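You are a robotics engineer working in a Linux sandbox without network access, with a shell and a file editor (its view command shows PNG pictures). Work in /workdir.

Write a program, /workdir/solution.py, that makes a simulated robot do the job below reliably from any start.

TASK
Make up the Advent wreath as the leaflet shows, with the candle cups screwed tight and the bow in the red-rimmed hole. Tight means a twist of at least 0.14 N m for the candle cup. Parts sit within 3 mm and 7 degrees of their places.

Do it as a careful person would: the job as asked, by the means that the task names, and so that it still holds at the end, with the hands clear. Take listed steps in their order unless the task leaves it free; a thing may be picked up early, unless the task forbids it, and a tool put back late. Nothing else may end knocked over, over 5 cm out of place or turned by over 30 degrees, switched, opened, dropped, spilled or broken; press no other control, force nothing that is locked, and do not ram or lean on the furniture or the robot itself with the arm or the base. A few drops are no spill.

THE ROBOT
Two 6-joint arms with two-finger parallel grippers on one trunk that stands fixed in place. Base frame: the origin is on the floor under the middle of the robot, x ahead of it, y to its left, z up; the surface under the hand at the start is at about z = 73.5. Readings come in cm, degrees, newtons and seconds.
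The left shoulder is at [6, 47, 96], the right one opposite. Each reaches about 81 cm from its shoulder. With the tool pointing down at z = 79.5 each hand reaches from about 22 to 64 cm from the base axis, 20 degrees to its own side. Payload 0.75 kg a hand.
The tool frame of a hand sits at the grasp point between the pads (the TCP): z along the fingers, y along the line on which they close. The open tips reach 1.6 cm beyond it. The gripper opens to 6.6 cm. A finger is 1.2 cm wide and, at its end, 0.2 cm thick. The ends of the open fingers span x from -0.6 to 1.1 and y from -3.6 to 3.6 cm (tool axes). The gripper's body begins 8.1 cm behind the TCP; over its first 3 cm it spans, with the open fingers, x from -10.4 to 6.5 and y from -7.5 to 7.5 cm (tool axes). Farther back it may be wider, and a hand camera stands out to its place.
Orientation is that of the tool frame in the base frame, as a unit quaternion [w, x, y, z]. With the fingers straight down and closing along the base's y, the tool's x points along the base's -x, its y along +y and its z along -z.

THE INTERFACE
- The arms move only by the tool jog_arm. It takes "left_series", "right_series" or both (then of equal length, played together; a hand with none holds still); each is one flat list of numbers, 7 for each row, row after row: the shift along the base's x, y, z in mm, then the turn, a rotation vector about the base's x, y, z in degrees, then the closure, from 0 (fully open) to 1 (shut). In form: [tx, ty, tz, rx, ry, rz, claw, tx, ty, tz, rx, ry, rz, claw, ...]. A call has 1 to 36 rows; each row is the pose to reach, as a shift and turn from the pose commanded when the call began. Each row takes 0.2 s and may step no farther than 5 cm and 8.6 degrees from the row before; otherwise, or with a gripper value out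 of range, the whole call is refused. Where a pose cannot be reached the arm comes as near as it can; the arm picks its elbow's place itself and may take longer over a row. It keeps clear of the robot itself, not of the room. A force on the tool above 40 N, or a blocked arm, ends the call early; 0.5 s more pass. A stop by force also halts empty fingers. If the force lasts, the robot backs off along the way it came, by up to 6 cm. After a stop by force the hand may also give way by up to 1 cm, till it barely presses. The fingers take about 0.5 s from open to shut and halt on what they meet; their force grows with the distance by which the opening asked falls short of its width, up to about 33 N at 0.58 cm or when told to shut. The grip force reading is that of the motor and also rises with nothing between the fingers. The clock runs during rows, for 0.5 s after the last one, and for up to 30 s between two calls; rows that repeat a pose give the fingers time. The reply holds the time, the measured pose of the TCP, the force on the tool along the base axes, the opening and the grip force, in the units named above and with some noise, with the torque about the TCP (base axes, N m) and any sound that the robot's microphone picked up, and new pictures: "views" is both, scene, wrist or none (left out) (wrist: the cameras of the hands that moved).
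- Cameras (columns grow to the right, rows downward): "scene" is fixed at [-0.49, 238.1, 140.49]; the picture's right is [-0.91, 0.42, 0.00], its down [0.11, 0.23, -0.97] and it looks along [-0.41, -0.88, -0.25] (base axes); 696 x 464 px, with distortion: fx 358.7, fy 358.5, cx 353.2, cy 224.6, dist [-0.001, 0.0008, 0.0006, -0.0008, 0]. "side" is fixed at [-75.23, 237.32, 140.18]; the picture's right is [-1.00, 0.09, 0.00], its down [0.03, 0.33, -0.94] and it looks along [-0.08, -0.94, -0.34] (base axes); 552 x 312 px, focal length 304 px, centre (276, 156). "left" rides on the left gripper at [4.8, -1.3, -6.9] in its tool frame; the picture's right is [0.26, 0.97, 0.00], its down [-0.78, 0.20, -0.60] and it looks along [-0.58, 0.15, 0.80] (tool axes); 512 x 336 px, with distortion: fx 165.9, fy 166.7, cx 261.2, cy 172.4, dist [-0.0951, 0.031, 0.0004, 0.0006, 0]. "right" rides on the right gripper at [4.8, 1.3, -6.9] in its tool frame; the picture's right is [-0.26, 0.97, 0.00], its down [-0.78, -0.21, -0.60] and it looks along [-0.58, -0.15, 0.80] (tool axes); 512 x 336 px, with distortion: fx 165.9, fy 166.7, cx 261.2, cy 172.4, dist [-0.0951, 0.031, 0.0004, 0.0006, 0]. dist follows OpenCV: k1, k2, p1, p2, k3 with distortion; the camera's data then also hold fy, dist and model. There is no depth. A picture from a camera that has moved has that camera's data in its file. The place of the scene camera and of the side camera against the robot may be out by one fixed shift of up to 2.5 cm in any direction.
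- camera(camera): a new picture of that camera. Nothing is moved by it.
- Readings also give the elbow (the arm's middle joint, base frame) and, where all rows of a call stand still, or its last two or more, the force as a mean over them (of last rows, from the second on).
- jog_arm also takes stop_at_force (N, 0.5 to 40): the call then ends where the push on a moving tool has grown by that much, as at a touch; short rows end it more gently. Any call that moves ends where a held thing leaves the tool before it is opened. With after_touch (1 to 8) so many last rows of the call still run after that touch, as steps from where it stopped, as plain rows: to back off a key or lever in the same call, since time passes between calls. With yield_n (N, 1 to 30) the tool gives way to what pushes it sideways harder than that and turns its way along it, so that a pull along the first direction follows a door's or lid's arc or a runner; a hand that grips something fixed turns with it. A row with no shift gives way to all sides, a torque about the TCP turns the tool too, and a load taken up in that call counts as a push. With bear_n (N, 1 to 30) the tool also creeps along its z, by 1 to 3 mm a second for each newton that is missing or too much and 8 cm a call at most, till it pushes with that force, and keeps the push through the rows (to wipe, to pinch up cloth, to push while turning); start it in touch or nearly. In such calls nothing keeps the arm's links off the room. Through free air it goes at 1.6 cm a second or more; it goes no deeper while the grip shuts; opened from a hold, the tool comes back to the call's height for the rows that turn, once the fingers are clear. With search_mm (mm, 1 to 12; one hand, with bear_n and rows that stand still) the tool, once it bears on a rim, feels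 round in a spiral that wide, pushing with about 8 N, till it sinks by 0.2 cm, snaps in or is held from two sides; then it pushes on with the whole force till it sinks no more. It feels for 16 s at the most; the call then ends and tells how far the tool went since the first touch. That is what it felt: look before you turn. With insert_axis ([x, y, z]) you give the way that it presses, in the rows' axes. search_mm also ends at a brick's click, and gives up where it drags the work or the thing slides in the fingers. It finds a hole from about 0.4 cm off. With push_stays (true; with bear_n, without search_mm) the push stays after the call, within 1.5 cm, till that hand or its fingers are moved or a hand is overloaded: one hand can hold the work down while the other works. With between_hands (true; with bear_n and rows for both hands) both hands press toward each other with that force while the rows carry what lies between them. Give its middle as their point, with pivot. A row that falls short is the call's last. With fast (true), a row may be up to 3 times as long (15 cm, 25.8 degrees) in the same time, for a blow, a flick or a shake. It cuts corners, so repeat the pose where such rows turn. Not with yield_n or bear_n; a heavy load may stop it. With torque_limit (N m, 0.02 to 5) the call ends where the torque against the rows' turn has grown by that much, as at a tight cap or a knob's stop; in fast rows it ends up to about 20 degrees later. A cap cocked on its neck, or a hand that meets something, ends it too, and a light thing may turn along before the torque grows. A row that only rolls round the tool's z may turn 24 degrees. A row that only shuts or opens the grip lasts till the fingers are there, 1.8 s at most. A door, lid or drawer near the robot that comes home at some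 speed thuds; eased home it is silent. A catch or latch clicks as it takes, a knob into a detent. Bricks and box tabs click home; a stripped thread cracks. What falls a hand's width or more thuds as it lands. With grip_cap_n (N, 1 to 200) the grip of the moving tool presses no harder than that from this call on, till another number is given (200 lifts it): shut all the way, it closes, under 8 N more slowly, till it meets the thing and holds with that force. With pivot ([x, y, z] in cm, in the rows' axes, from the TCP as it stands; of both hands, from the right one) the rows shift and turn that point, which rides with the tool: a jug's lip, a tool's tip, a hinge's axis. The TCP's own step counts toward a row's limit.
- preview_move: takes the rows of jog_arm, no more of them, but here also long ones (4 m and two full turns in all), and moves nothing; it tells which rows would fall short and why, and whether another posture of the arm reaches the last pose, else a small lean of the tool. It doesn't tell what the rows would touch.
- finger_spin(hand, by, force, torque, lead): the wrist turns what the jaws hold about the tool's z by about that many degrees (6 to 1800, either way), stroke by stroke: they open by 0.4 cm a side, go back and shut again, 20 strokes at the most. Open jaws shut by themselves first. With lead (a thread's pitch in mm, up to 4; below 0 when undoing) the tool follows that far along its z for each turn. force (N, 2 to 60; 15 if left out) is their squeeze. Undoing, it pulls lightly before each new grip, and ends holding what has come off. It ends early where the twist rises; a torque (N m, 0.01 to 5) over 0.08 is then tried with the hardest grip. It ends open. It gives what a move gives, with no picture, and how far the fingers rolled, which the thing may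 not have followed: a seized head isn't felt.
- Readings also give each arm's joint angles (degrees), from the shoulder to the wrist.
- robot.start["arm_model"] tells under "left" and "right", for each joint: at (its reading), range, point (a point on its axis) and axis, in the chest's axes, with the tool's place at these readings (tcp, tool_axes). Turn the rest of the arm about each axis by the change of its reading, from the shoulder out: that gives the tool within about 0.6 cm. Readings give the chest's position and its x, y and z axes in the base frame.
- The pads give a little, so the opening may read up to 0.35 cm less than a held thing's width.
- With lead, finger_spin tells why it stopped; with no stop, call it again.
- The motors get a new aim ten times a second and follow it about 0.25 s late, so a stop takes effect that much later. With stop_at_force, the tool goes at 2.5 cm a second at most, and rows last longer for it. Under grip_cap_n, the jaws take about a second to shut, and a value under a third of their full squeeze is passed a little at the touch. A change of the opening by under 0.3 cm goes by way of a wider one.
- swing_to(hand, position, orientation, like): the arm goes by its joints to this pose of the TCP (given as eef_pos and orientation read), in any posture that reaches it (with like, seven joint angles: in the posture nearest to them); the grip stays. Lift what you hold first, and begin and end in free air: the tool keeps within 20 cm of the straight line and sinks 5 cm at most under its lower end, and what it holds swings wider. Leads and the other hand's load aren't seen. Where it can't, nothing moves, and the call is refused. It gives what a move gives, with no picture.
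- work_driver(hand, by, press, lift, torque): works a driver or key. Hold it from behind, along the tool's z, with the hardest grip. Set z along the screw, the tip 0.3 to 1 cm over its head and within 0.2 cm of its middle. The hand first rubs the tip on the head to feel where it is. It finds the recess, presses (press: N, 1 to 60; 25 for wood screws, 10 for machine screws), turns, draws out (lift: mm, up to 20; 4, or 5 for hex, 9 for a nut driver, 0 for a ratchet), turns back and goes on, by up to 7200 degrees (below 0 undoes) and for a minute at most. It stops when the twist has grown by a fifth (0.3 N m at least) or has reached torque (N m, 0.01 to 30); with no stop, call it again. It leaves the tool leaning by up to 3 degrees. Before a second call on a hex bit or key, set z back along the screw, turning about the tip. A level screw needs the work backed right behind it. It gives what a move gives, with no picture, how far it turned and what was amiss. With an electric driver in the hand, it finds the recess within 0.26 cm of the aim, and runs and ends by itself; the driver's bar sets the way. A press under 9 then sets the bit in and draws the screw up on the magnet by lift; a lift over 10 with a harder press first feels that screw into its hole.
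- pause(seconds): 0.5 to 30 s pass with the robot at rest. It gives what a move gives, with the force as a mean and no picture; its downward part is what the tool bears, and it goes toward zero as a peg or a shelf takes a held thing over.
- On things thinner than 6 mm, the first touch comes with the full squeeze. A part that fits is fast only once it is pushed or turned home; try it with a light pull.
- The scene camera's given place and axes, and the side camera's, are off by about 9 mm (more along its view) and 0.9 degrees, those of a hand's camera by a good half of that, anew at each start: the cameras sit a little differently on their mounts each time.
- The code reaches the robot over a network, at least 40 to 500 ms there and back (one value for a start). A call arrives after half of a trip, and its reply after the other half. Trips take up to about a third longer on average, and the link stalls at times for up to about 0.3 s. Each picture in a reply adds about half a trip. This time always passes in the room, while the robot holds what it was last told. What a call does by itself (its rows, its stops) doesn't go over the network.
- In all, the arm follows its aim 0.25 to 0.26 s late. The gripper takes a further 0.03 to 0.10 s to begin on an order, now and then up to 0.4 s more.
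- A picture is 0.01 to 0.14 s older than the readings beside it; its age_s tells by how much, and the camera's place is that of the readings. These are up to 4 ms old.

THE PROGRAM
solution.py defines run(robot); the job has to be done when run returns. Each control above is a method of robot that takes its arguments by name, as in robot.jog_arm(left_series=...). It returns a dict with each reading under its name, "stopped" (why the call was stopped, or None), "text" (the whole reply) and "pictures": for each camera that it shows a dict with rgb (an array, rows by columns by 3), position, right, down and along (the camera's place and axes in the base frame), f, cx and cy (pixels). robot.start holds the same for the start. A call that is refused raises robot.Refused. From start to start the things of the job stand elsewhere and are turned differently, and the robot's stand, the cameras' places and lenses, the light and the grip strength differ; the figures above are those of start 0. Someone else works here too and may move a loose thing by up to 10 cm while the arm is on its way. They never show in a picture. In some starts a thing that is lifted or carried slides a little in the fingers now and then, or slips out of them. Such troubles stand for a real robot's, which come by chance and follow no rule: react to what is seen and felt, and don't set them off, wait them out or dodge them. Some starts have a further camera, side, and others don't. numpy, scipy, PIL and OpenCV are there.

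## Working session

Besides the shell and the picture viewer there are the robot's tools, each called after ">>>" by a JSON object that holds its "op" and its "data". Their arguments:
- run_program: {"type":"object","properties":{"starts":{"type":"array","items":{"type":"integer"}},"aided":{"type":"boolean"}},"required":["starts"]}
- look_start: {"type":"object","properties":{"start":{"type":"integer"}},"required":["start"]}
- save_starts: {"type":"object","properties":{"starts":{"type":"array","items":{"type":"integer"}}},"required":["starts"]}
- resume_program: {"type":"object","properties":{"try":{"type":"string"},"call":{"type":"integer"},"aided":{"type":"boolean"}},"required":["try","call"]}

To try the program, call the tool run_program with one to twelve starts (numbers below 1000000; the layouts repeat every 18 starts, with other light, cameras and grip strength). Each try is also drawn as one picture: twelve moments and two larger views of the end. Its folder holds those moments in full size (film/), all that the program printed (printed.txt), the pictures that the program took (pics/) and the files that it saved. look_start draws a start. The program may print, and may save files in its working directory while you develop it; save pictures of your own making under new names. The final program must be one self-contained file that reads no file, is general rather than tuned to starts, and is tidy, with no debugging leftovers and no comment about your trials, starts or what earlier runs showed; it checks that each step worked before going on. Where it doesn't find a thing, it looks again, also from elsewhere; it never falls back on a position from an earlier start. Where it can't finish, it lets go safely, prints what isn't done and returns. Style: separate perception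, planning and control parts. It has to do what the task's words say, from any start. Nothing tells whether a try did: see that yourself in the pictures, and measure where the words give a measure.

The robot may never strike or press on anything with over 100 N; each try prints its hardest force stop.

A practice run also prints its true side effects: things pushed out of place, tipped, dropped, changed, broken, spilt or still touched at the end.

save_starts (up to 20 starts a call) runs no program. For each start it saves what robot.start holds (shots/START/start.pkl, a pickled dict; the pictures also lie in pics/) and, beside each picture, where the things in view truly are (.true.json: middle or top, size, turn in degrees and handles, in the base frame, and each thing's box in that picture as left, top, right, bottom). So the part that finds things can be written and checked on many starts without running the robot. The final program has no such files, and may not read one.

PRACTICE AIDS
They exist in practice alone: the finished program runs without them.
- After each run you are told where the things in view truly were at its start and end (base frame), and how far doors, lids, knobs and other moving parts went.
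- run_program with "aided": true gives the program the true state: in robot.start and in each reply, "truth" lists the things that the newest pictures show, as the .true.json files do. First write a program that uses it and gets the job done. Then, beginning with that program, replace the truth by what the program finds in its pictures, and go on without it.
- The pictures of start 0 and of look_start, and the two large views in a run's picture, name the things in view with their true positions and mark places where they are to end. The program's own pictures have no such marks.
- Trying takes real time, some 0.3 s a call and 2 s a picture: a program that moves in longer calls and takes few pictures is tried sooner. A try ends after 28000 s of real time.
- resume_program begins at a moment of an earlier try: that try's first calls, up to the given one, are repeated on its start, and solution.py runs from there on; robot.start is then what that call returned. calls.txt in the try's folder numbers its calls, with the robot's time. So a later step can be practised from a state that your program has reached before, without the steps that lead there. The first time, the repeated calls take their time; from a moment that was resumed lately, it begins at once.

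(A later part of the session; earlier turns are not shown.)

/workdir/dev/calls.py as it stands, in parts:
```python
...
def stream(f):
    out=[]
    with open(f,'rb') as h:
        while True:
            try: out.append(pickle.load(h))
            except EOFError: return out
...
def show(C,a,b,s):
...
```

View /workdir/start0/pics/000_left.png

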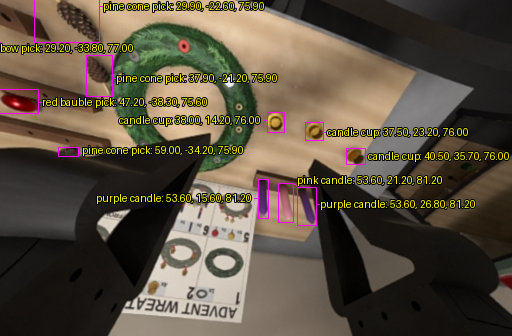

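```bash
cd /workdir; ls runs/020_start3 | head -20; cat runs/020_start3/dev.log | grep -v lower | cut -c1-170 | sed -n 1,140p
```

```text
calls.pkl
calls.txt
dev.log
film
film.png
keep.pkl
pics
printed.txt
solution.py
[18]     travel left 1 [37. 24. 82. -1. 85. -8.] [-0.2  0.2  0.1 -0.1 -0.3 -0.2] 
[19]     travel left 1 [ 15.  -2. 116.   1.  58. -21.] [-0.2  0.1 -0.  -0.   0.2  0.1] 
[20]     travel left 1 [-31.   0. 118.  30.  72.  47.] [ 0.2 -0.2  0.4 -0.4 -0.4 -0.1] 
[21]     travel left 1 [14. 40. 53.  1. 93. 13.] [ 0.   0.2 -0.4  0.2  0.4 -0.2] 
[22]     travel left 1 [ 56.  23.  79. -10.  71. -30.] [ 0.  -0.3 -0.1  0.2  0.5 -0.1] 
[23]     travel left 1 [ 11.   7. 104.  -1.  86. -34.] [-0.7  0.6  0.  -0.  -0.6 -0.4] 
[24]     travel left 1 [ -18.   13.   95.    3.   76. -108.] [-0.4 -0.2  0.1  0.2  0.2 -0. ] 
[25]     travel left 1 [  43.  -13.  126.    5.   61. -129.] [ 0.8  0.2 -0.4 -0.2  0.2  0.6] 
[26]     travel left 1 [  8.  24.  84.   0.  55. -32.] [-0.1  0.2 -0.6 -0.3  0.5  0.1] 
[27]     travel left 1 [-9. 27. 71.  5. 86. 83.] [ 0.2  0.2  0.2 -0.1 -0.1  0.1] 
[28]     travel left 1 [ 56.  35.  58. -11.  94. 114.] [ 0.3  0.3 -0.9  0.   0.5 -0.2] 
[29]     travel left 1 [ -5.  36.  62.  16.  68. -43.] [-0.1  0.9 -0.9 -0.6  0.6  1. ] 
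[30]     travel left 1 [ 27. -21. 118.   0.  83.  27.] [-0.7  0.4 -0.9 -0.1  0.5 -0.9] 
[31]     travel right 1 [-10.   2. 114.   5.  76.  32.] [-0.2 -0.3  0.6 -0.2 -0.3 -0.3] 
[32]     travel right 1 [  1.   8. 106.  -3.  90.  -1.] [ 0.2  0.3 -0.2  0.4 -0.   0.2] 
[33]     travel right 1 [ 30.   3. 107.  -3.  66. -26.] [ 0.3  0.1 -0.   0.  -0.3  0.3] 
[34]     travel right 1 [ 15.  18.  85. -12.  79. -72.] [-0.2  0.1  0.1 -0.2 -0.4  0.1] 
[35]     travel right 1 [ -8.  13.  95. -11.  69. -97.] [ 0.1  0.2 -0.3  0.1  0.4  0.2] 
[36]     travel right 1 [   4.   32.   66.   -4.   71. -141.] [ 0.2 -0.2 -0.2  0.1  0.6 -0.1] 
[37]     travel right 1 [  37.   16.  100.  -21.   44. -132.] [ 0.3 -0.2  0.2 -0.  -0.2  0.1] 
[38]     travel right 1 [ 72.  -6. 128. -35.  59. -90.] [ 0.1 -0.3  0.2  0.2  0.4 -0.2] 
[39]     travel right 1 [ 15.  19.  93. -27.  67. -82.] [-0.5 -0.   0.8 -0.4 -0.6  0.1] 
[40]     travel right 1 [ 30.   9. 100.  -1.  74. -59.] [ 0.5 -0.  -0.3 -0.3  0.1  0.3] 
[41]     travel right 1 [31. 34. 62. -5. 77. -5.] [-0.1  0.1 -0.   0.2  0.2 -0.2] 
[42]     travel right 1 [ 46.  34.  69.  10.  73. -46.] [-0.2  0.1 -0.3  0.1  0.1  0. ] 
[42] survey 40 Counter() #0
[42] STEP 1 cup 
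[43]     travel right 1 [ 27. -21. 118.   0.  83.  27.] [ 0.4  0.4 -0.2 -0.2 -0.2  0.4] 
[44]     travel left 1 [46. 36. 87. -2. 91. 83.] [ 0.7 -0.5 -0.2 -0.3  0.4  0.1] 
[45]     travel left 1 [ 16.  11. 135.  37.  43.   3.] [ 0.3  0.1  0.2  0.1 -0.4  0.3] 
[45]   inspect cup [27.54 22.73 76.55] [ 0.03 -0.05  0.17] 0 0.83 #1
[45]   move left 0.40 [0.  0.  0.6] [-0.  0. -1.] None 
[46]     travel left 1 [ 48.  13. 125.   0.  42.  48.] [-0.5 -0.1  0.1  0.3 -0.1 -0.7] 
[46]   pregrasp [ 0.02 -0.03  0.01] 0.75 #2
[48]   at [ 0.13 -0.08  0.04] [-4.3  5.   3.3] 
[49]   gap 2.60 19.80 
[51]     travel left 1 [53. 33. 87.  0. 60. 53.] [ 0.2 -0.3 -0.1  0.1  0.3  0.3] 
[53]     travel right 2 [ 55.  37. 113. 130.  36.  59.] [ 0.4 -0.3  0.3  0.2 -0.7  0.2] 
[54]     site [-0.08  0.01 -0.02] [ 0.13 -0.04 -0.05] [0.98 0.94] #3
[54]     held foot [-0.07  0.24 -0.25] tilt 6.60 q 0.70 offset [-0.07  0.01 -0.07] #4
[55]     travel left 1 [51. 33. 87.  8. 59. 47.] [-0.2  0.1 -0.4 -0.1  0.6  0.2] 
[56]     site [-0.09  0.02 -0.01] [ 0.15 -0.04 -0.05] [1.01 0.92] #5
[56]     held foot [-0.02  0.05 -0.03] tilt 2.00 q 0.69 offset [-0.08  0.02 -0.06] #6
[56]     miss [-2.06  0.18 -1.86] 
[59]     approach [ 0.02  0.02 -0.03] 
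[64]     cup sunk 0.19 
[65]      start [ 0.45 -0.26  2.98] [-0.9  3.4  5.2] [0.25, 0.1, -0.04] ([32.8, 8.2, 79.9], 120.0, 7) ([41.1, 0.0, 76.3], -90.0, 0) 
[65]     range -60 90 
[67]      turned -59 True [ 0.18 -0.62  2.96] [-4.8  6.9  4.7] [-0.01, -0.03, 0.12] ([32.5, 8.0, 79.9], 60.0, 7) ([41.1, 0.0, 76.3], -90.0, 0) 
[73]      turned -149 True [ 0.04 -0.63  2.52] [-4.9  7.   1.4] [-0.08, -0.03, 0.1] ([42.1, 7.0, 76.2], 166.0, 52) ([41.1, 0.0, 76.3], -90.0, 0) 
[79]      turned -149 True [-0.02 -0.61  2.15] [-5.5  6.2  1.3] [-0.13, -0.05, 0.1] ([42.1, 7.0, 76.2], 166.0, 52) ([41.1, 0.0, 76.3], -90.0, 0) 
[85]      turned -149 True [ 0.1  -0.56  1.82] [-5.3  7.9  1.9] [-0.1, -0.03, 0.11] ([42.1, 7.0, 76.2], 166.0, 52) ([41.1, 0.0, 76.3], -90.0, 0) 
[91]      turned -149 True [-0.01 -0.63  1.36] [-0.5  3.3  1.1] [0.1, 0.09, 0.14] ([42.1, 7.0, 76.2], 166.0, 52) ([41.1, 0.0, 76.3], -90.0, 0) 
[97]      turned -148 True [1.16 0.68 0.82] [-7.6 11.4  3.6] [-0.02, -0.1, 0.15] ([42.1, 7.0, 76.2], 166.0, 52) ([41.5, 0.5, 76.3], -93.0, 0) 
[101]       !! left joints allow a turn about the tool's z of: [300.0, -40.0] / stopped in row 5 (left hand): the held thing left the tool; the commanded pose is now the 
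[102]      turned -16 False [0.69 0.32 0.83] [ 3.  -3.3 -0.7] [0.08, 0.11, -0.04] ([42.1, 7.0, 76.2], 166.0, 52) ([41.5, 0.6, 76.3], -93.0, 0) 
[105]   confirm [0.27 0.96 0.19] 68.30 -0.34 #7
[105] STEP 5 cup 
[107]     travel right 2 [ 27. -21. 118.   0.  83.  27.] [ 0.6  0.5 -0.7 -0.1  0.6  0.6] 
[109]     travel left 2 [  1.  55.  48.  -9.  93. 105.] [-0.4 -1.4  2.8 -0.  -1.3 -0.1] 
[110]     travel left 1 [-28.  41.  97.  53.  67.  52.] [ 0.2  0.1  0.1 -0.4 -0.1 -0. ] 
[110]   inspect cup [53.63 47.12 75.28] [-0.23 -0.03  0.1 ] 60 0.87 #8
[110]   move left 1.80 [-0.12  0.    1.04] [ 0.21  0.   -0.98] None 
[112]     travel left 1 [ -21.   48.   80.   47.   76. -129.] [ 0.4 -0.5  0.9  0.1 -0.9 -0.6] 
[112]   pregrasp [ 0.04 -0.    0.02] 0.89 #9
[114]   at [-0.24 -0.03 -0.14] [1.2 1.3 2.8] 
[115]   gap 2.54 19.00 
[119]     travel left 2 [ 37.  42.  70.   9.  58. 139.] [ 0.3 -0.1  0.3 -0.6  0.5  0.3] 
[120]     travel right 1 [ 63.  50.  75. -65.  38. 164.] [ 0.  -0.3  0.3  0.6 -0.4 -0.7] 
[121]     site [ 0.79  0.11 -0.08] [ 0.23 -0.02  0.38] [0.95 0.73] #10
[121]     held foot [0.01 0.22 0.24] tilt 3.90 q 0.71 offset [0.8  0.1  0.02] #11
[122]     travel left 1 [ 37.  50.  55.   9.  72. 124.] [-0.1  0.4 -1.1 -0.2  0.7  0.7] 
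[123]     site [ 0.79  0.12 -0.15] [ 0.23 -0.02  0.37] [1.   0.74] #12
[123]     held foot [ 0.01 -0.04 -0.  ] tilt 0.50 q 0.59 offset [0.83 0.1  0.01] #13
[123]     miss [-0.01 -2.02 -1.95] 
[141]     approach [-0.24  0.08 -0.29] 
[146]     cup sunk -0.26 
[147]      start [ 0.38 -0.41  3.32] [-1.7  0.2  1.8] [0.1, 0.08, 0.03] ([50.8, 8.5, 80.0], 35.0, 3) ([41.5, 0.6, 76.3], -93.0, 0) 
[147]     range -30 15 
[149]      turned -29 True [ 0.26 -0.59  3.11] [-12.7   9.6   1.7] [-0.06, -0.09, 0.12] ([50.9, 8.3, 79.8], 6.0, 3) ([41.5, 0.6, 76.3], -93.0, 0) 
[154]      turned -45 True [-0.23 -0.57  3.02] [-14.   10.5   4.6] [0.05, 0.03, 0.18] ([50.5, 8.6, 79.4], -19.0, 0) ([41.6, 0.6, 76.3], -93.0, 0) 
[159]      turned -45 True [-0.32 -0.69  2.93] [-16.7  13.    4.8] [-0.09, -0.13, 0.24] ([50.5, 8.6, 79.3], -57.0, 0) ([41.6, 0.6, 76.3], -93.0, 0) 
[163]       !! left joints allow a turn about the tool's z of: [290.0, -60.0] / stopped in row 6 (left hand): the held thing left the tool; the commanded pose is now the 
[164]      turned -27 False [-0.38 -1.69  2.99] [ 9.4 -8.2  1.6] [0.03, 0.13, -0.11] ([50.5, 8.7, 79.3], -46.0, 0) ([41.6, 0.7, 76.3], -93.0, 0) 
[167]   confirm [0.84 0.15 0.27] 4.90 0.82 #14
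[167] STEP 0 bow 
[168]     travel left 1 [ 27. -21. 118.   0.  83.  27.] [-0.5  0.   0.   0.5  0.2 -0.5] 
[170]     travel right 2 [ 25.  35.  86.  -2.  89. 104.] [-0.   0.3 -0.4  0.   0.1 -0.3] 
[171]     travel right 1 [ 47.   9. 125. -35.  58.  96.] [-0.   0.3 -0.2 -0.   0.  -0.1] 
[171]   inspect bow [ 35.64 -30.85  76.65] [-0.02 -0.02 -0.07] 43 0.74 #15
[171]   move right 1.20 [0.08 0.   0.38] [-0.71  0.   -0.71] None 
[172]     travel right 1 [ 27.  21. 112.   3.  57. -96.] [-0.2 -0.2  0.2  0.1 -0.1 -0.1] 
[172]   pregrasp [ 0.04 -0.02 -0.02] 0.34 #16
[174]   at [0.1  0.05 0.04] [ 1.7 -0.6  2.9] 
[175]   gap 5.27 24.80 
[178]     travel right 2 [  49.   38.   92.   60.   51. -111.] [ 0.2 -0.1 -0.  -0.3  0.1  0.1] 
[179]     travel left 1 [ 36.  54.  69.  56.  89. 131.] [ 0.1  0.  -0.6 -0.6  0.3  0.5] 
[180]     site [0.66 0.57 0.46] [-0.12  0.98 -0.37] [0.88 0.59] #17
[180]     held foot [-0.37 -0.17  0.1 ] tilt 7.70 q 0.74 offset [ 0.45  1.19 -0.  ] #18
[181]     travel right 1 [  50.   38.   94.   67.   46. -123.] [ 0.1 -0.2  0.5  0.5 -0.3 -0.5] 
[182]     site [0.73 0.6  0.4 ] [-0.12  0.97 -0.36] [0.75 0.57] #19
[182]     held foot [ 0.02 -0.07 -0.03] tilt 0.90 q 0.70 offset [ 0.48  1.18 -0.  ] #20
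[182]     miss [ 0.11  0.11 -1.73] 
[198]     approach [-0.08 -0.18 -0.1 ] 
[199]     site [0.05 0.18 0.26] [-0.11  1.05 -0.43] [0.4  0.58] #21
[199]     held foot [-0.01  0.01 -0.25] tilt 5.50 q 0.55 offset [-0.32  0.99 -0.2 ] #22
[200]     travel right 1 [  48.   38.   98.   77.   49. -134.] [-0.   0.2 -0.1  0.2  0.  -0. ] 
[201]     site [0.73 0.47 0.37] [-0.13  1.07 -0.4 ] [0.75 0.61] #23
[201]     held foot [-0.01  0.09  0.2 ] tilt 4.10 q 0.64 offset [ 0.44  1.24 -0.05] #24
[202]     travel right 1 [  49.   39.   94.   70.   48. -125.] [-0.2 -0.1  0.2  0.1  0.1 -0.5] 
[203]     site [0.77 0.6  0.37] [-0.14  1.08 -0.4 ] [0.78 0.57] #25
[203]     held foot [ 0.02 -0.05  0.  ] tilt 0.30 q 0.67 offset [ 0.46  1.25 -0.06] #26
[203]     miss [-0.07  0.15 -1.83] 
[218]     approach [-0.03 -0.09 -0.05] 
[219]     site [-0.02  0.12  0.25] [-0.15  0.34  0.04] [0.45 0.39] #27
[219]     held foot [-0.04  0.08  0.08] tilt 3.30 q 0.61 offset [-0.15  0.4   0.1 ] #28
[219]     miss [-0.61 -1.01 -0.53] 
[229]     approach [ 0.03  0.01 -0.02] 
[235]     site [0.76 0.46 0.35] [-0.12  1.01 -0.39] [0.76 0.56] #29
[235]     held foot [ 0.02 -0.03  0.07] tilt 2.40 q 0.63 offset [ 0.47  1.21 -0.02] #30
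[235]     miss [ 0.7   0.75 -0.86] 
[239]     approach [0.04 0.03 0.06] 
[240]     site [0.78 0.51 0.27] [-0.05  0.26 -0.06] [0.65 0.43] #31
[240]     held foot [ 0.01  0.05 -0.1 ] tilt 1.60 q 0.67 offset [0.74 0.59 0.24] #32
[240]     miss [ 0.29 -0.64 -0.13] 
[255]     approach [ 0.01  0.03 -0.01] 
[262]     site [0.1  0.23 0.34] [-0.03  0.17 -0.05] [0.43 0.34] #33
[262]     held foot [-0.06  0.14  0.02] tilt 4.50 q 0.62 offset [0.02 0.4  0.25] #34
[263]     travel right 1 [  49.   37.   95.   65.   49. -122.] [ 0.1  0.1 -0.4 -0.2 -0.   0.1] 
[264]     site [0.71 0.6  0.42] [-0.14  1.08 -0.4 ] [0.87 0.62] #35
[264]     held foot [ 0.06 -0.21  0.1 ] tilt 0.80 q 0.68 offset [ 0.43  1.25 -0.05] #36
[264]     miss [ 0.26  0.91 -2.27] 
[277]     approach [0.12 0.09 0.07] 
[278]     site [-0.09 -0.08 -0.07] [-0.08  0.97 -0.43] [0.41 0.53] #37
[278]     held foot [ 0.03 -0.12  0.04] tilt 1.90 q 0.55 offset [-0.44  0.65 -0.48] #38
[278]     miss [-0.78 -0.39 -0.96] 
[287]     approach [-0.03  0.01 -0.06] 
[291]     site [0.72 0.5  0.39] [-0.14  1.05 -0.4 ] [0.77 0.58] #39
[291]     held foot [-0.06  0.13  0.01] tilt 1.20 q 0.71 offset [ 0.44  1.23 -0.05] #40
[291]     miss [ 1.07  0.36 -0.95] 
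```

```bash
cd /workdir/dev; cat > /tmp/a.py <<'E'
from calls import *
C=stream('/workdir/runs/020_start3/calls.pkl')
show(C,183,198,'right'); show(C,425,470,'right')
print(C[440][3]['text'])
E
python3 -c "exec(open('/tmp/a.py').read())" | cut -c1-200; cd ../runs; stat -c '%n %y' 012_*/dev.log 012_*/film.png 012_*/solution.py
```

```text
183 4 cmd   3.8  -0.9  -0.4 got   2.1  -5.1  -3.2 | dqc -0.42  0.14  0.06  0.72 -0.13 | dq -0.66  0.08  0.74  0.52  0.19 | tau  0.71 -0.84  1.44 -0.36  1.27
184 2 cmd  -0.6   3.8  -5.1 got  -0.4   4.7  -4.9 | dqc  0.38  0.99 -0.70  0.42 -0.36 | dq  0.45  1.09 -0.94  0.38 -0.38 | tau  1.09 -0.44  1.77 -0.44  1.38
185 2 cmd  -0.3   1.0  -2.5 got   0.9   1.5  -2.7 | dqc  0.12  0.40 -0.17  0.24 -0.16 | dq  0.05  0.53 -0.43  0.11 -0.12 | tau  0.55 -0.34  1.76 -0.47  1.20
186 2 cmd  -1.1   0.1  -0.7 got   0.3   0.6   0.1 | dqc  0.11  0.00  0.18  0.21 -0.14 | dq  0.05  0.01  0.02  0.29 -0.20 | tau -0.00 -0.74 -0.05  0.05  0.33
187 2 cmd  -1.4  -0.5  -0.8 got  -0.2   1.0   0.5 | dqc  0.08 -0.07  0.37  0.29 -0.16 | dq  0.07 -0.00 -0.01  0.31 -0.09 | tau  0.19 -0.85 -0.71  0.29  0.13
188 2 cmd  -1.3  -1.4  -1.2 got  -1.1  -1.3  -2.0 | dqc  0.00 -0.11  0.54  0.38 -0.15 | dq  0.01  0.02  0.43  0.29 -0.19 | tau -0.64 -1.34 -1.66  0.50 -0.34
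189 5 cmd   3.0  -2.8   9.9 got   0.0  -5.9   9.9 | dqc -0.52 -1.37  0.41 -0.68  0.53 | dq -0.49 -1.88  1.35 -0.59  0.49 | tau  0.73 -0.54  1.53 -0.30  1.23
190 2 cmd  -0.4   3.3  -5.6 got  -0.4   3.4  -6.6 | dqc  0.32  1.01 -0.62  0.49 -0.35 | dq  0.37  1.13 -0.80  0.10 -0.40 | tau  0.88 -0.29  1.78 -0.51  1.21
191 2 cmd  -0.2   1.6  -1.9 got   0.1   1.3  -2.4 | dqc  0.15  0.40 -0.31  0.14 -0.13 | dq  0.11  0.41 -0.21  0.30 -0.21 | tau  0.84 -1.20  1.10 -0.25  1.26
192 2 cmd  -0.2   0.8  -0.3 got   0.0   0.3  -0.1 | dqc  0.09  0.10 -0.13  0.02 -0.05 | dq  0.03  0.03 -0.01  0.10 -0.03 | tau  0.51 -1.40  0.82 -0.20  1.11
193 2 cmd  -0.1   0.6  -0.3 got  -1.4   1.2  -0.2 | dqc  0.06  0.08 -0.10  0.02 -0.04 | dq  0.21  0.08 -0.07  0.09 -0.07 | tau  0.66 -0.91  1.33 -0.36  1.24
194 5 cmd   1.2  -5.8   8.1 got   0.5  -6.4   7.7 | dqc -0.57 -1.57  1.09 -0.77  0.47 | dq -0.65 -1.58  1.37 -0.28  0.59 | tau  0.81 -0.56  1.57 -0.42  1.21
195 2 cmd   0.3   3.5  -4.7 got   0.9   4.5  -3.7 | dqc  0.27  0.99 -0.80  0.29 -0.25 | dq  0.31  1.02 -1.08  0.20 -0.26 | tau  0.43 -0.89  1.12 -0.29  1.07
196 2 cmd  -0.3   0.8  -2.8 got   0.6   1.3  -3.1 | dqc  0.09  0.42 -0.13  0.30 -0.16 | dq  0.06  0.56 -0.38  0.19 -0.13 | tau  0.94 -1.15  1.33 -0.31  1.36
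197 2 cmd  -0.7  -0.1  -0.8 got   0.0   0.1   0.0 | dqc  0.06  0.02  0.16  0.19 -0.10 | dq  0.01  0.00 -0.01  0.00 -0.00 | tau  0.44 -0.46  0.97 -0.26  0.79
198 2 cmd  -0.7  -0.2  -0.8 got  -0.1   1.4   0.0 | dqc  0.05  0.02  0.17  0.19 -0.10 | dq  0.14  0.07 -0.04  0.41 -0.22 | tau -0.03 -1.19  0.15 -0.05  0.57
[  48.11   39.2    94.4    71.2    47.3  -125.2 ]
425 2 cmd   0.0   0.0   0.0 got  -0.1  -0.1   0.2 | dqc -0.00 -0.00 -0.00  0.00  0.00 | dq -0.00 -0.02  0.01 -0.00  0.02 | tau -0.62  2.07 -0.69  0.11 -1.49
427 6 cmd 176.1 -158.0  76.4 got 173.6 -160.0  73.7 | dqc -25.89 -11.86 -2.31 -30.45 16.56 | dq -24.09 -0.95 -19.79 -23.10 23.22 | tau -0.24  2.14  1.24 -0.58 -0.14
428 10 cmd  19.0 -324.4 -84.6 got  21.1 -318.9 -69.4 | dqc -26.57  5.74 -3.29 -36.68 41.15 | dq -22.44 16.77 -19.09 -43.12 31.73 | tau  0.24  1.17  3.14  0.26  2.18
429 21 cmd -52.7 -82.0  -3.0 got -52.3 -78.9  -8.0 | dqc -35.75 -5.62 13.14 59.39 -0.49 | dq -26.41 -33.01 61.98 44.80 -63.43 | tau -0.89  0.52 -2.00  0.03 -1.34
430 12 cmd  27.8  20.3 -22.4 got  28.8  25.1 -15.3 | dqc 10.96 16.48 -33.74 -51.34 31.22 | dq  4.25 25.76 -38.78 -11.69 44.60 | tau  2.74 -0.67  2.47  0.17  2.12
431 4 cmd  -7.6   1.7 -28.7 got  -3.1   0.2 -27.1 | dqc -0.20  2.19  2.24 -0.02 -3.47 | dq -0.04  2.37  1.07 -0.20 -3.51 | tau  1.57 -1.93 -0.63  0.56  0.45
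432 3 cmd  -2.0  10.7 -16.0 got  -3.6   1.9 -17.8 | dqc  1.01  1.09  1.58  0.65 -2.61 | dq -0.03  1.50  1.09  0.29 -2.41 | tau -0.36 -1.18 -0.50  0.09  0.32
433 4 cmd   0.0   0.0   0.0 got  -0.5   0.9  -0.2 | dqc  0.00 -0.00 -0.00 -0.00  0.00 | dq  0.00  0.16 -0.07  0.19  0.29 | tau  0.05 -1.45  0.26  0.04  0.90
434 9 cmd   1.8  -1.4  59.3 got  -1.2   0.5  48.6 | dqc -0.00 -7.90  2.17 -0.42  4.32 | dq -0.04 -6.19  1.48 -0.07  4.18 | tau -0.95  0.36 -2.75  0.29 -2.49
435 14 cmd  -3.4 165.4  11.9 got  -4.6 164.9  19.8 | dqc 41.04 -25.42 17.29 -46.62 -28.14 | dq 45.75  0.14 -7.59 -50.02  7.64 | tau -0.54  0.17  2.61  0.29  1.91
436 14 cmd -19.0 258.3   6.1 got -14.9 255.2   5.2 | dqc 37.31 -19.72 23.95 -5.79 -39.32 | dq 35.72  8.90 -12.81 -28.60 -9.11 | tau -0.99  0.02  1.42  0.27  1.55
439 2 cmd   0.0   0.0   0.0 got   0.0   0.0  -0.1 | dqc  0.00 -0.00 -0.00  0.00 -0.00 | dq  0.00  0.04 -0.03 -0.01  0.01 | tau -1.02  0.07  1.15  0.19  1.22
440 4 cmd  -1.2  -1.8  -1.8 got  -5.5  -1.4  -1.4 | dqc -0.06 -0.28  0.83  0.23 -0.36 | dq  0.37 -0.86  1.91  0.30 -0.52 | tau -1.78  0.00  2.52  0.54  2.71
441 2 cmd   3.3   2.5  -5.0 got   3.1   2.2  -6.1 | dqc -0.16  1.39 -1.75 -0.05  0.14 | dq -0.14  1.46 -1.65 -0.10  0.07 | tau -2.01  0.30  2.68  0.59  2.72
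442 2 cmd   1.7   1.3  -1.6 got   2.4   1.3  -1.4 | dqc -0.08  0.64 -0.97 -0.02  0.17 | dq -0.15  0.60 -0.98 -0.01  0.02 | tau -1.50  0.53  2.59  0.74  2.40
443 2 cmd   0.1   0.3  -0.8 got   0.3   0.6  -1.3 | dqc  0.01  0.16 -0.16  0.01  0.01 | dq  0.01  0.23 -0.22 -0.00 -0.04 | tau -1.79 -0.06  2.43  0.55  2.65
444 2 cmd   0.0   0.0   0.0 got   0.1   0.0   0.0 | dqc  0.00 -0.00 -0.00  0.00 -0.00 | dq -0.01  0.06 -0.09 -0.00  0.04 | tau -1.27  0.73  2.58  0.79  2.26
445 5 cmd  -3.3  -1.4   7.7 got  -4.5  -0.3   8.1 | dqc  0.17 -1.67  1.66  0.23 -0.05 | dq  0.36 -1.64  1.54  0.21  0.11 | tau -1.32  0.30  2.59  0.51  2.61
446 2 cmd   2.6   0.4  -4.9 got   2.8  -0.2  -5.8 | dqc -0.21  0.89 -0.79 -0.08 -0.21 | dq -0.29  0.87 -0.62 -0.01 -0.40 | tau -1.69  0.56  2.77  0.54  2.62
447 2 cmd   1.1   0.5  -1.6 got   1.1   0.5  -1.1 | dqc -0.07  0.41 -0.49 -0.02  0.01 | dq -0.08  0.30 -0.41  0.00 -0.02 | tau -2.15  0.57  2.74  0.41  2.48
448 2 cmd   0.4   0.1  -1.0 got   0.5   0.7  -1.7 | dqc -0.03  0.18 -0.16 -0.01 -0.03 | dq -0.01  0.47 -0.58  0.00  0.14 | tau -2.00  0.68  2.68  0.45  2.41
449 5 cmd  -3.9  -1.3   7.6 got  -4.1  -1.0   9.5 | dqc  0.24 -1.75  1.85  0.22 -0.12 | dq  0.31 -1.77  1.59  0.10  0.27 | tau -1.40 -0.02  2.11  0.31  2.30
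450 2 cmd   2.4   0.3  -5.4 got   2.6  -0.2  -5.5 | dqc -0.20  0.91 -0.71 -0.08 -0.27 | dq -0.27  0.86 -0.63 -0.01 -0.31 | tau -1.80  0.46  2.62  0.47  2.56
451 2 cmd   1.0   0.5  -2.4 got   0.1   0.1  -2.8 | dqc -0.07  0.48 -0.46 -0.03 -0.06 | dq -0.01  0.30 -0.05  0.01 -0.25 | tau -1.97  0.54  2.85  0.52  2.75
452 2 cmd   1.1   0.4  -0.5 got   1.3  -0.2  -0.8 | dqc -0.08  0.26 -0.43 -0.02  0.06 | dq -0.13  0.22 -0.30 -0.01 -0.01 | tau -1.47  0.77  2.65  0.67  2.42
453 5 cmd  -4.2  -0.9   8.1 got  -4.0   1.1   8.2 | dqc  0.28 -1.68  1.61  0.25  0.11 | dq  0.41 -1.24  0.77  0.19  0.49 | tau -1.81  0.91  2.88  0.77  2.56
454 2 cmd   2.4  -0.4  -4.8 got   3.8  -0.6  -5.3 | dqc -0.23  0.72 -0.45 -0.10 -0.34 | dq -0.36  0.96 -0.81 -0.18 -0.24 | tau -1.99  0.14  2.47  0.50  2.63
455 2 cmd   0.1   0.1  -2.0 got   0.7   1.0  -0.9 | dqc -0.01  0.24 -0.06 -0.01 -0.12 | dq -0.01  0.09 -0.08  0.00 -0.37 | tau -0.26 -0.91 -0.39 -0.21  0.20
456 2 cmd  -0.4  -1.0  -1.6 got  -0.5  -0.8  -2.1 | dqc -0.02 -0.09  0.51 -0.02 -0.29 | dq -0.01  0.01  0.41  0.00 -0.29 | tau  0.74 -1.27 -1.27 -0.32 -0.54
457 2 cmd  -0.0  -0.0  -2.5 got   0.2   0.0  -1.4 | dqc  0.00  0.27 -0.02 -0.01 -0.17 | dq -0.02  0.09  0.08 -0.01 -0.21 | tau -0.11 -1.30 -0.08 -0.12  0.78
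458 2 cmd  -0.0  -0.0  -2.5 got  -0.2  -0.2  -1.9 | dqc  0.00  0.27 -0.02 -0.01 -0.17 | dq  0.00  0.20  0.01  0.00 -0.09 | tau  0.44 -1.31  0.08  0.02  0.92
459 2 cmd  -0.0  -0.0  -2.5 got   0.4  -0.1  -1.8 | dqc  0.00  0.27 -0.03 -0.01 -0.17 | dq -0.04  0.13  0.08 -0.01 -0.24 | tau  0.25 -1.38 -0.59 -0.25  0.27
460 2 cmd  -0.0  -0.0  -2.5 got   0.2  -0.1  -0.9 | dqc  0.00  0.27 -0.03 -0.01 -0.16 | dq  0.00  0.13 -0.01 -0.11 -0.07 | tau -0.28 -2.24 -0.76 -0.52  0.62
461 4 cmd   0.6   1.7  24.4 got  -0.7  -0.1   8.9 | dqc  0.00 -2.94  0.59  0.22  0.83 | dq  0.02 -1.07  0.21  0.21  0.59 | tau  2.03  0.33 -2.76 -0.38 -3.16
462 2 cmd   0.0   0.0   0.0 got   0.0  -0.1   0.2 | dqc  0.00 -0.00 -0.00  0.00 -0.00 | dq -0.01 -0.02  0.01 -0.00  0.02 | tau  2.20  0.39 -2.55 -0.23 -3.00
463 4 cmd  -4.1  -1.5  -7.4 got  -5.7  -1.4   1.9 | dqc  0.29  0.46  0.76  0.03 -0.11 | dq  0.41 -0.97  1.59  0.20  0.08 | tau -1.40  0.27  2.48  0.66  2.47
464 2 cmd   3.2   1.3  -2.9 got   3.4   0.8  -2.1 | dqc -0.21  0.93 -1.27 -0.07  0.10 | dq -0.27  0.72 -1.05 -0.07 -0.06 | tau -1.89  0.45  2.66  0.63  2.55
465 2 cmd   1.2   0.8  -1.9 got   1.0   1.3  -2.3 | dqc -0.06  0.50 -0.62 -0.02  0.04 | dq -0.02  0.58 -0.70 -0.01  0.01 | tau -1.96 -0.04  2.56  0.50  2.74
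466 2 cmd   0.6  -0.2  -0.4 got   1.4   0.6  -0.1 | dqc -0.06  0.07 -0.07 -0.02 -0.04 | dq -0.10  0.20 -0.42 -0.01 -0.02 | tau -1.21 -0.12  1.48  0.38  1.61
467 5 cmd  -5.0  -2.0   5.2 got  -5.5  -3.0   5.2 | dqc  0.30 -1.61  2.13  0.19 -0.20 | dq  0.28 -1.59  2.09  0.29  0.09 | tau -1.62  0.58  2.63  0.64  2.45
468 2 cmd   3.0   1.4  -3.3 got   4.0   2.7  -3.2 | dqc -0.19  0.98 -1.28 -0.06  0.08 | dq -0.20  1.13 -1.68 -0.09  0.00 | tau -1.88  0.65  3.02  0.86  2.72
469 2 cmd   0.7  -0.4  -1.7 got   0.7   0.1  -1.0 | dqc -0.09  0.18 -0.01 -0.04 -0.17 | dq -0.06  0.23 -0.24 -0.01 -0.01 | tau -0.87 -0.13  1.23  0.29  1.42
470 2 cmd   0.2  -0.5  -1.1 got   1.0  -0.1  -0.3 | dqc -0.05  0.04  0.16 -0.03 -0.16 | dq -0.10  0.00 -0.01 -0.00 -0.21 | tau  0.41 -0.88 -0.52 -0.02  0.03
[ 58.13  56.16  58.29 -47.    86.41 120.8 ]
time: 869.0
left_eef_pos: [47.38, 0.84, 83.75]
left_orientation: [0.474, 0.817, -0.311, 0.103]
left_wrist_force: [-7.4, 5.7, 2.4]
left_wrist_torque: [-0.01, -0.05, -0.17]
left_finger_gap: 0.68
left_grasp_force: 0.1
left_joint angles: [33.8, 51.6, 0.0, 69.8, 71.1, 54.2, 129.0]
left_elbow: [28.39, 31.91, 109.91]
right_eef_pos: [45.16, -11.59, 82.59]
right_orientation: [0.391, 0.379, 0.819, -0.18]
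right_wrist_force: [-7.1, -11.2, 2.9]
right_wrist_torque: [0.05, 0.06, -0.14]
right_finger_gap: 2.85
right_grasp_force: 24.8
right_joint angles: [58.3, 56.1, 0.0, 58.8, -47.7, 87.2, 120.3]
right_elbow: [20.86, -22.97, 107.73]
right joints allow a turn about the tool's z of: [50.0, -290.0]
chest position: [0.01, 0.0, 96.01]
chest axes: [[1.0, 0.0, 0.0], [0.0, 1.0, 0.0], [0.0, 0.0, 1.0]]
012_start1/dev.log 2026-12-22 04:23:13.211224212 +0000
012_start10/dev.log 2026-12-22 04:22:56.903223433 +0000
012_start16/dev.log 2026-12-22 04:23:29.799225005 +0000
012_start17/dev.log 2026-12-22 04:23:32.991225158 +0000
012_start2/dev.log 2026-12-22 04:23:05.639223850 +0000
012_start4/dev.log 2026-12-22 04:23:37.115225355 +0000
012_start1/film.png 1970-01-01 00:00:00.000000000 +0000
012_start10/film.png 1970-01-01 00:00:00.000000000 +0000
012_start16/film.png 1970-01-01 00:00:00.000000000 +0000
012_start17/film.png 1970-01-01 00:00:00.000000000 +0000
012_start2/film.png 1970-01-01 00:00:00.000000000 +0000
012_start4/film.png 1970-01-01 00:00:00.000000000 +0000
012_start1/solution.py 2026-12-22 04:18:32.753976984 +0000
012_start10/solution.py 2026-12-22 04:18:33.132915358 +0000
012_start16/solution.py 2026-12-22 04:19:11.785772716 +0000
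012_start17/solution.py 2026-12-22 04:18:32.111210774 +0000
012_start2/solution.py 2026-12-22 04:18:32.835209905 +0000
012_start4/solution.py 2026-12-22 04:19:11.981962558 +0000
```

```bash
cd /workdir/dev; cat e7.py e8.py; ls ../runs/01[3-9]*; cat ../runs/016_start15/dev.log | cut -c1-150 | head -90
```

```text
def exp(robot):
    kin,cal,arms=setup(robot); s='right'; R=tool_axes(110,35)
    out=unit(np.array([45.6-6+4,-11+47-11,0]))
    for mode in (0,1,2):
        goto(arms,s,np.array([45.6,-11,88])-2*out,R,settle=1); arms.nudge(s,1.5*out,rows=3,hold=3)
        log('mode',mode,arms.reading(s))
        for k in range(20):
            q0=arms.reading(s); p0=np.array(arms.reply[s+'_eef_pos']); d=list(0.5*out)
            rows=[d+[0,0,0,0]]*2
            if mode==1: rows=[d+list(1.0*R[:,2])+[0],d+list(-1.0*R[:,2])+[0]]+rows
            if mode==2: rows=rows*4
            arms.reply=robot.jog_arm(right_series=[float(v) for r in rows for v in r])
            dp=10*(np.array(arms.reply[s+'_eef_pos'])-p0)
            log(np.array([dp@out,dp@np.cross(UP,out),dp[2]]),arms.reading(s)-q0,arms.reply[s+'_wrist_force'])
        arms.aim[s]=arms.reading(s)-arms.sag(s,arms.reading(s))
def fine(arms,s,p,loc=np.zeros(3),tag='',**kw):
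    n=len(arms.robot.log); m=arms.approach(s,np.array(p,float),loc,**kw); return len(arms.robot.log)-n,m*10
def exp(robot):
    kin,cal,arms=setup(robot); calibrate(cal,arms); s='right'
    bias=cal.values[:3]-[41.1,0,77.4]; log('bias',bias)
    t=truth(robot.start,'cone',np.array([54,-20,78])); log(t)
    g=np.array(t['centre'])+bias+[0,0,0.4]; R=tool_axes(110,35); arms.claw[s]=0.15
    goto(arms,s,g-6*R[:,2]+[0,0,6],R); slide(arms,s,g-4*R[:,2],R,pace=0.5,picture=True,settle=2); slide(arms,s,g-0.5*R[:,2],R,pace=0.3); log(fine(arms,s,g,tolerance=0.06),arms.joints(s))
    arms.set_gap(s,0,hold=3,views='wrist'); log('grip',brief(arms.reply,s),truth(arms.reply,'cone',g))
    slide(arms,s,g+[0,0,3],R,pace=0.15); slide(arms,s,g+[0,0,7],R,pace=0.5,picture=True,settle=2); log('lift',brief(arms.reply,s),truth(arms.reply,'cone',g))
    site=np.array([41.1,0,77.4])+12*heading(-68); h=site+bias+[0,0,3.6+0.8]
    slide(arms,s,h+[0,0,3],R,pace=0.6); slide(arms,s,h,R,pace=0.3); log(fine(arms,s,h),arms.joints(s)); arms.nudge(s,hold=1,views='wrist')
    t=truth(arms.reply,'cone',h); log('hover',len(robot.log)-1,site,t,arms.pose(s)[0])
    loc=arms.pose(s)[1].T@(np.array(t['centre'])-[0,0,3.2]+bias-arms.pose(s)[0]); log('tip in tool',loc)
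    for k,(a,b) in enumerate(sorted(itertools.product(np.arange(-3,3.1,1),repeat=2),key=lambda o:np.hypot(*o))[:37]):
        goal=site+bias+[a/10,b/10,0]
        f=fine(arms,s,goal+[0,0,0.15],loc)
        zs=[]
        for j in range(2):
            arms.nudge(s,[0,0,-0.25],rows=2,hold=1,**({'views':'wrist'} if j==1 and k%6==0 else {})); zs.append(10*(arms.point(s,loc)-goal)+[a,b,0])
        t=truth(arms.reply,'cone',h) if k%6==0 else None; log('peck',len(robot.log)-1,a,b,*f,*zs,arms.force(s),*((10*(np.array(t['centre'])-[0,0,3.2]-site),t['tilt']) if t else ()))
        arms.nudge(s,[0,0,2.0],rows=3,hold=0); arms.resync(s)
../runs/013_start1:
calls.txt
dev.log
film
film.png
log.pkl
pics
printed.txt
solution.py

../runs/014_start1:
calls.txt
dev.log
film
film.png
log.pkl
pics
printed.txt
solution.py

../runs/015_start15:
calls.txt
dev.log
film
film.png
log.pkl
pics
printed.txt
solution.py

../runs/016_start15:
calls.txt
dev.log
film
film.png
log.pkl
pics
printed.txt
solution.py

../runs/017_start15:
calls.txt
dev.log
film
film.png
log.pkl
pics
printed.txt
solution.py

../runs/018_start15:
calls.txt
dev.log
film
film.png
log.pkl
pics
printed.txt
solution.py

../runs/019_start15:
calls.txt
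dev.log
film
film.png
log.pkl
pics
printed.txt
solution.py
left 10
left 9
left 7
left 7
left 9
left 8
left 3
right 11
right 10
right 7
right 8
right 6
right 8
right 3
cal [41.08 -0.17 77.49 -0.33] [[ 0.81  0.17 -0.3  -1.56 -0.28 -1.43  0.01 -0.02 -0.17 -0.36 -0.37 -0.25  0.18  0.12]
 [-0.59  0.54 -0.35  0.31  1.79 -1.5   0.   -0.01 -0.46 -0.22  1.29 -0.19 -1.09 -0.09]] [np.float64(0.4), np.float64(1.2), np.float64(0.5), np.float64
bias [-0.02 -0.17  0.09]
{'centre': [53.6, -19.9, 78.0], 'yaw': -90.0, 'tilt': 0}
(4, array([0.26, 0.01, 0.36])) [  17.41   53.69   64.52   37.9    69.18 -109.6 ]
grip t=61.4 stop=None F=[-4.4, -3.3, 4.5] T=[-0.09, 0.02, 0.19] gap=2.83 gf=30.2 |  {'centre': [53.7, -19.8, 78.1], 'yaw': -88.0, 'tilt': 5}
lift t=65.5 stop=None F=[8.7, 2.9, -3.2] T=[0.11, 0.04, 0.12] gap=2.83 gf=30.2 |  {'centre': [54.1, -19.7, 85.3], 'yaw': -89.0, 'tilt': 4}
(12, array([-0.27, -0.67, -0.07])) [  29.84   42.24   80.     41.91   58.09 -102.4 ]
hover 42 [ 45.6  -11.13  77.4 ] {'centre': [45.8, -11.0, 81.5], 'yaw': -89.0, 'tilt': 4} [ 45.61 -11.21  81.9 ]
tip in tool [ 2.05 -0.16  2.85]
peck 51 0.0 0.0 7 [-0.28 -0.06 -0.91] [-0.09  0.16 -0.59] [ 0.63  0.92 -1.38] [-0.7 -0.2  3.3] [ 1.05  0.26 -2.  ] 4
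peck 66 -1.0 0.0 12 [ 0.46 -0.02  0.19] [-1.53  0.12  0.37] [-1.53  1.24  0.26] [-1.2 -2.7  7.2]
peck 83 0.0 -1.0 14 [-0.74 -1.14 -0.77] [1.34 0.38 0.9 ] [ 0.72  1.39 -1.31] [-4.7 -3.5  3.1]
peck 90 0.0 1.0 4 [-0.34  0.01 -0.79] [0.29 1.03 0.16] [ 0.25  1.65 -1.09] [-8.1 -4.9  2.3]
peck 108 1.0 0.0 15 [-0.3  -0.06  0.2 ] [ 1.94  1.   -0.55] [ 1.91  1.58 -1.08] [-8.6 -6.5  4. ]
peck 115 -1.0 -1.0 4 [-0.19  0.36  0.32] [-0.97 -1.34 -0.07] [-0.76 -0.79 -0.28] [-9.2 -6.2  6.1]
peck 132 -1.0 1.0 14 [-0.66  0.33  0.62] [ 0.27  1.29 -1.8 ] [ 1.07  2.16 -2.71] [-3.7 -2.   2.5] [ 4.05  3.26 -3.  ] 10
peck 139 1.0 -1.0 4 [ 0.27  0.12 -0.56] [ 1.11 -0.89  0.11] [ 1.6   0.15 -0.62] [-7.2 -4.8  3.3]
peck 157 1.0 1.0 15 [-0.38 -0.25  0.18] [ 1.22  1.87 -0.75] [ 1.14  2.21 -2.88] [-7.8 -5.2  2.2]
peck 168 -2.0 0.0 8 [-0.01  0.23 -0.93] [-1.1   0.42  1.94] [-1.26  0.95 -0.61] [-8.7 -5.9  3.7]
peck 179 0.0 -2.0 8 [ 0.07 -0.27  0.2 ] [ 0.57 -1.06 -0.31] [ 1.22  1.32 -2.24] [-6.  -3.6  2.7]
peck 185 0.0 2.0 3 [-0.17  0.15 -0.67] [0.05 1.61 0.85] [ 0.05  1.98 -0.54] [-7.1 -4.7  2.4]
peck 204 2.0 0.0 16 [-1.01 -0.8  -1.  ] [ 3.16  0.99 -0.22] [ 2.87  1.28 -1.07] [-4.6 -3.2  4.8] [ 8.05  3.26 -2.  ] 16
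peck 211 -2.0 -1.0 4 [-0.13  0.32  0.77] [-0.98 -0.29  0.35] [-1.31 -0.38 -0.78] [-7.8 -5.7  4.8]
peck 228 -2.0 1.0 14 [0.42 0.11 0.45] [-1.7   1.63 -0.73] [-1.37  2.28 -0.99] [-8.3 -7.2  5.9]
peck 238 -1.0 -2.0 7 [-0.07  0.27 -0.25] [-1.53 -0.46 -0.83] [-1.31 -0.16 -1.06] [-8.4 -6.7  3.9]
peck 257 -1.0 2.0 16 [-0.3  -0.42  0.88] [-0.89  2.44 -0.54] [-0.93  2.55 -0.94] [-1.7 -0.5  2.7]
peck 264 1.0 -2.0 4 [-0.2  -0.19  0.19] [ 2.43 -1.04  1.08] [ 2.11 -0.92 -1.24] [-2.6 -2.   3.3]
peck 271 1.0 2.0 4 [-0.23 -0.13 -0.46] [1.52 2.39 0.33] [ 2.77  3.17 -0.92] [0.7 0.3 2.2] [11.05  6.26 -2.  ] 22
peck 280 2.0 -1.0 6 [-0.38 -0.    0.68] [ 3.18 -0.24  0.54] [ 2.77 -0.25 -1.76] [-5.4 -3.1  2.9]
peck 291 2.0 1.0 8 [ 0.14  0.09 -0.5 ] [3.28 1.76 0.19] [ 3.09  2.07 -2.2 ] [-13.4  -8.2   3.3]
peck 302 -2.0 -2.0 8 [-0.03  0.47  1.28] [-0.93 -1.73 -0.79] [-0.86 -1.29 -1.4 ] [-3.4 -3.3  2.8]
peck 320 -2.0 2.0 15 [ 0.24  0.17 -0.29] [-2.43  1.86 -1.37] [-2.04  2.14 -1.59] [-5.  -4.6  5. ]
peck 327 2.0 -2.0 4 [-0.2  -0.09 -0.54] [ 2.42 -1.35  0.99] [ 2.   -1.24 -1.74] [-11.2  -7.7   4.3]
peck 343 2.0 2.0 13 [-0.65 -0.66 -0.41] [3.3  3.07 0.67] [ 2.59  2.63 -2.44] [-10.4  -5.4   2.2] [14.05  7.26 -4.  ] 31
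peck 360 -3.0 0.0 14 [-0.63 -0.34  0.18] [-2.21  0.49 -0.11] [-1.7   1.   -2.15] [-13.4  -8.7   4.6]
peck 376 0.0 -3.0 13 [-0.9  -0.53  0.84] [-0.08 -1.65  0.23] [-0.   -1.64 -2.16] [-14.2  -7.9   4.2]
peck 395 0.0 3.0 16 [ 0.15 -0.12  1.25] [-0.13  3.51 -0.99] [-0.26  3.16 -2.7 ] [-6.1 -4.7  4.3]
peck 406 3.0 0.0 8 [0.47 0.15 0.49] [ 3.37  0.39 -0.13] [ 3.76  1.15 -0.62] [-4.8 -3.2  3. ]
peck 423 -3.0 -1.0 14 [-0.78 -0.32  0.21] [-2.51 -0.44  1.12] [-2.69  0.04 -1.45] [-6.5 -4.5  2.4]
peck 430 -3.0 1.0 4 [ 0.21 -0.14 -0.41] [-2.89  1.29 -1.14] [-1.7   2.06 -3.53] [-14.1  -8.9   2.2] [14.05  9.26 -3.  ] 40
peck 447 -1.0 -3.0 14 [-0.98 -0.23  0.15] [-0.04 -2.42  0.04] [-0.2  -2.44 -2.57] [-5.2 -2.6  3.1]
peck 465 -1.0 3.0 15 [0.49 0.6  1.24] [-1.39  2.63 -2.08] [-1.36  2.97 -4.39] [-7.8 -5.5  3.5]
peck 478 1.0 -3.0 10 [-0.19  0.24 -0.26] [ 1.61 -2.75  1.31] [ 0.73 -3.05 -2.54] [-10.   -5.3   2.2]
peck 484 1.0 3.0 3 [-0.39  0.17  0.22] [1.76 3.17 1.07] [ 1.2   3.   -1.48] [-8.8 -4.3  2.3]
peck 500 3.0 -1.0 13 [-0.02 -0.34  0.04] [ 2.65 -0.6  -1.31] [ 3.9   0.27 -2.42] [-4.1 -2.8  2.3]
peck 517 3.0 1.0 14 [0.15 0.8  0.63] [ 3.06  0.61 -0.86] [ 2.95  1.62 -5.56] [5.9 3.3 0.9] [22.05  9.26 -8.  ] 50
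```

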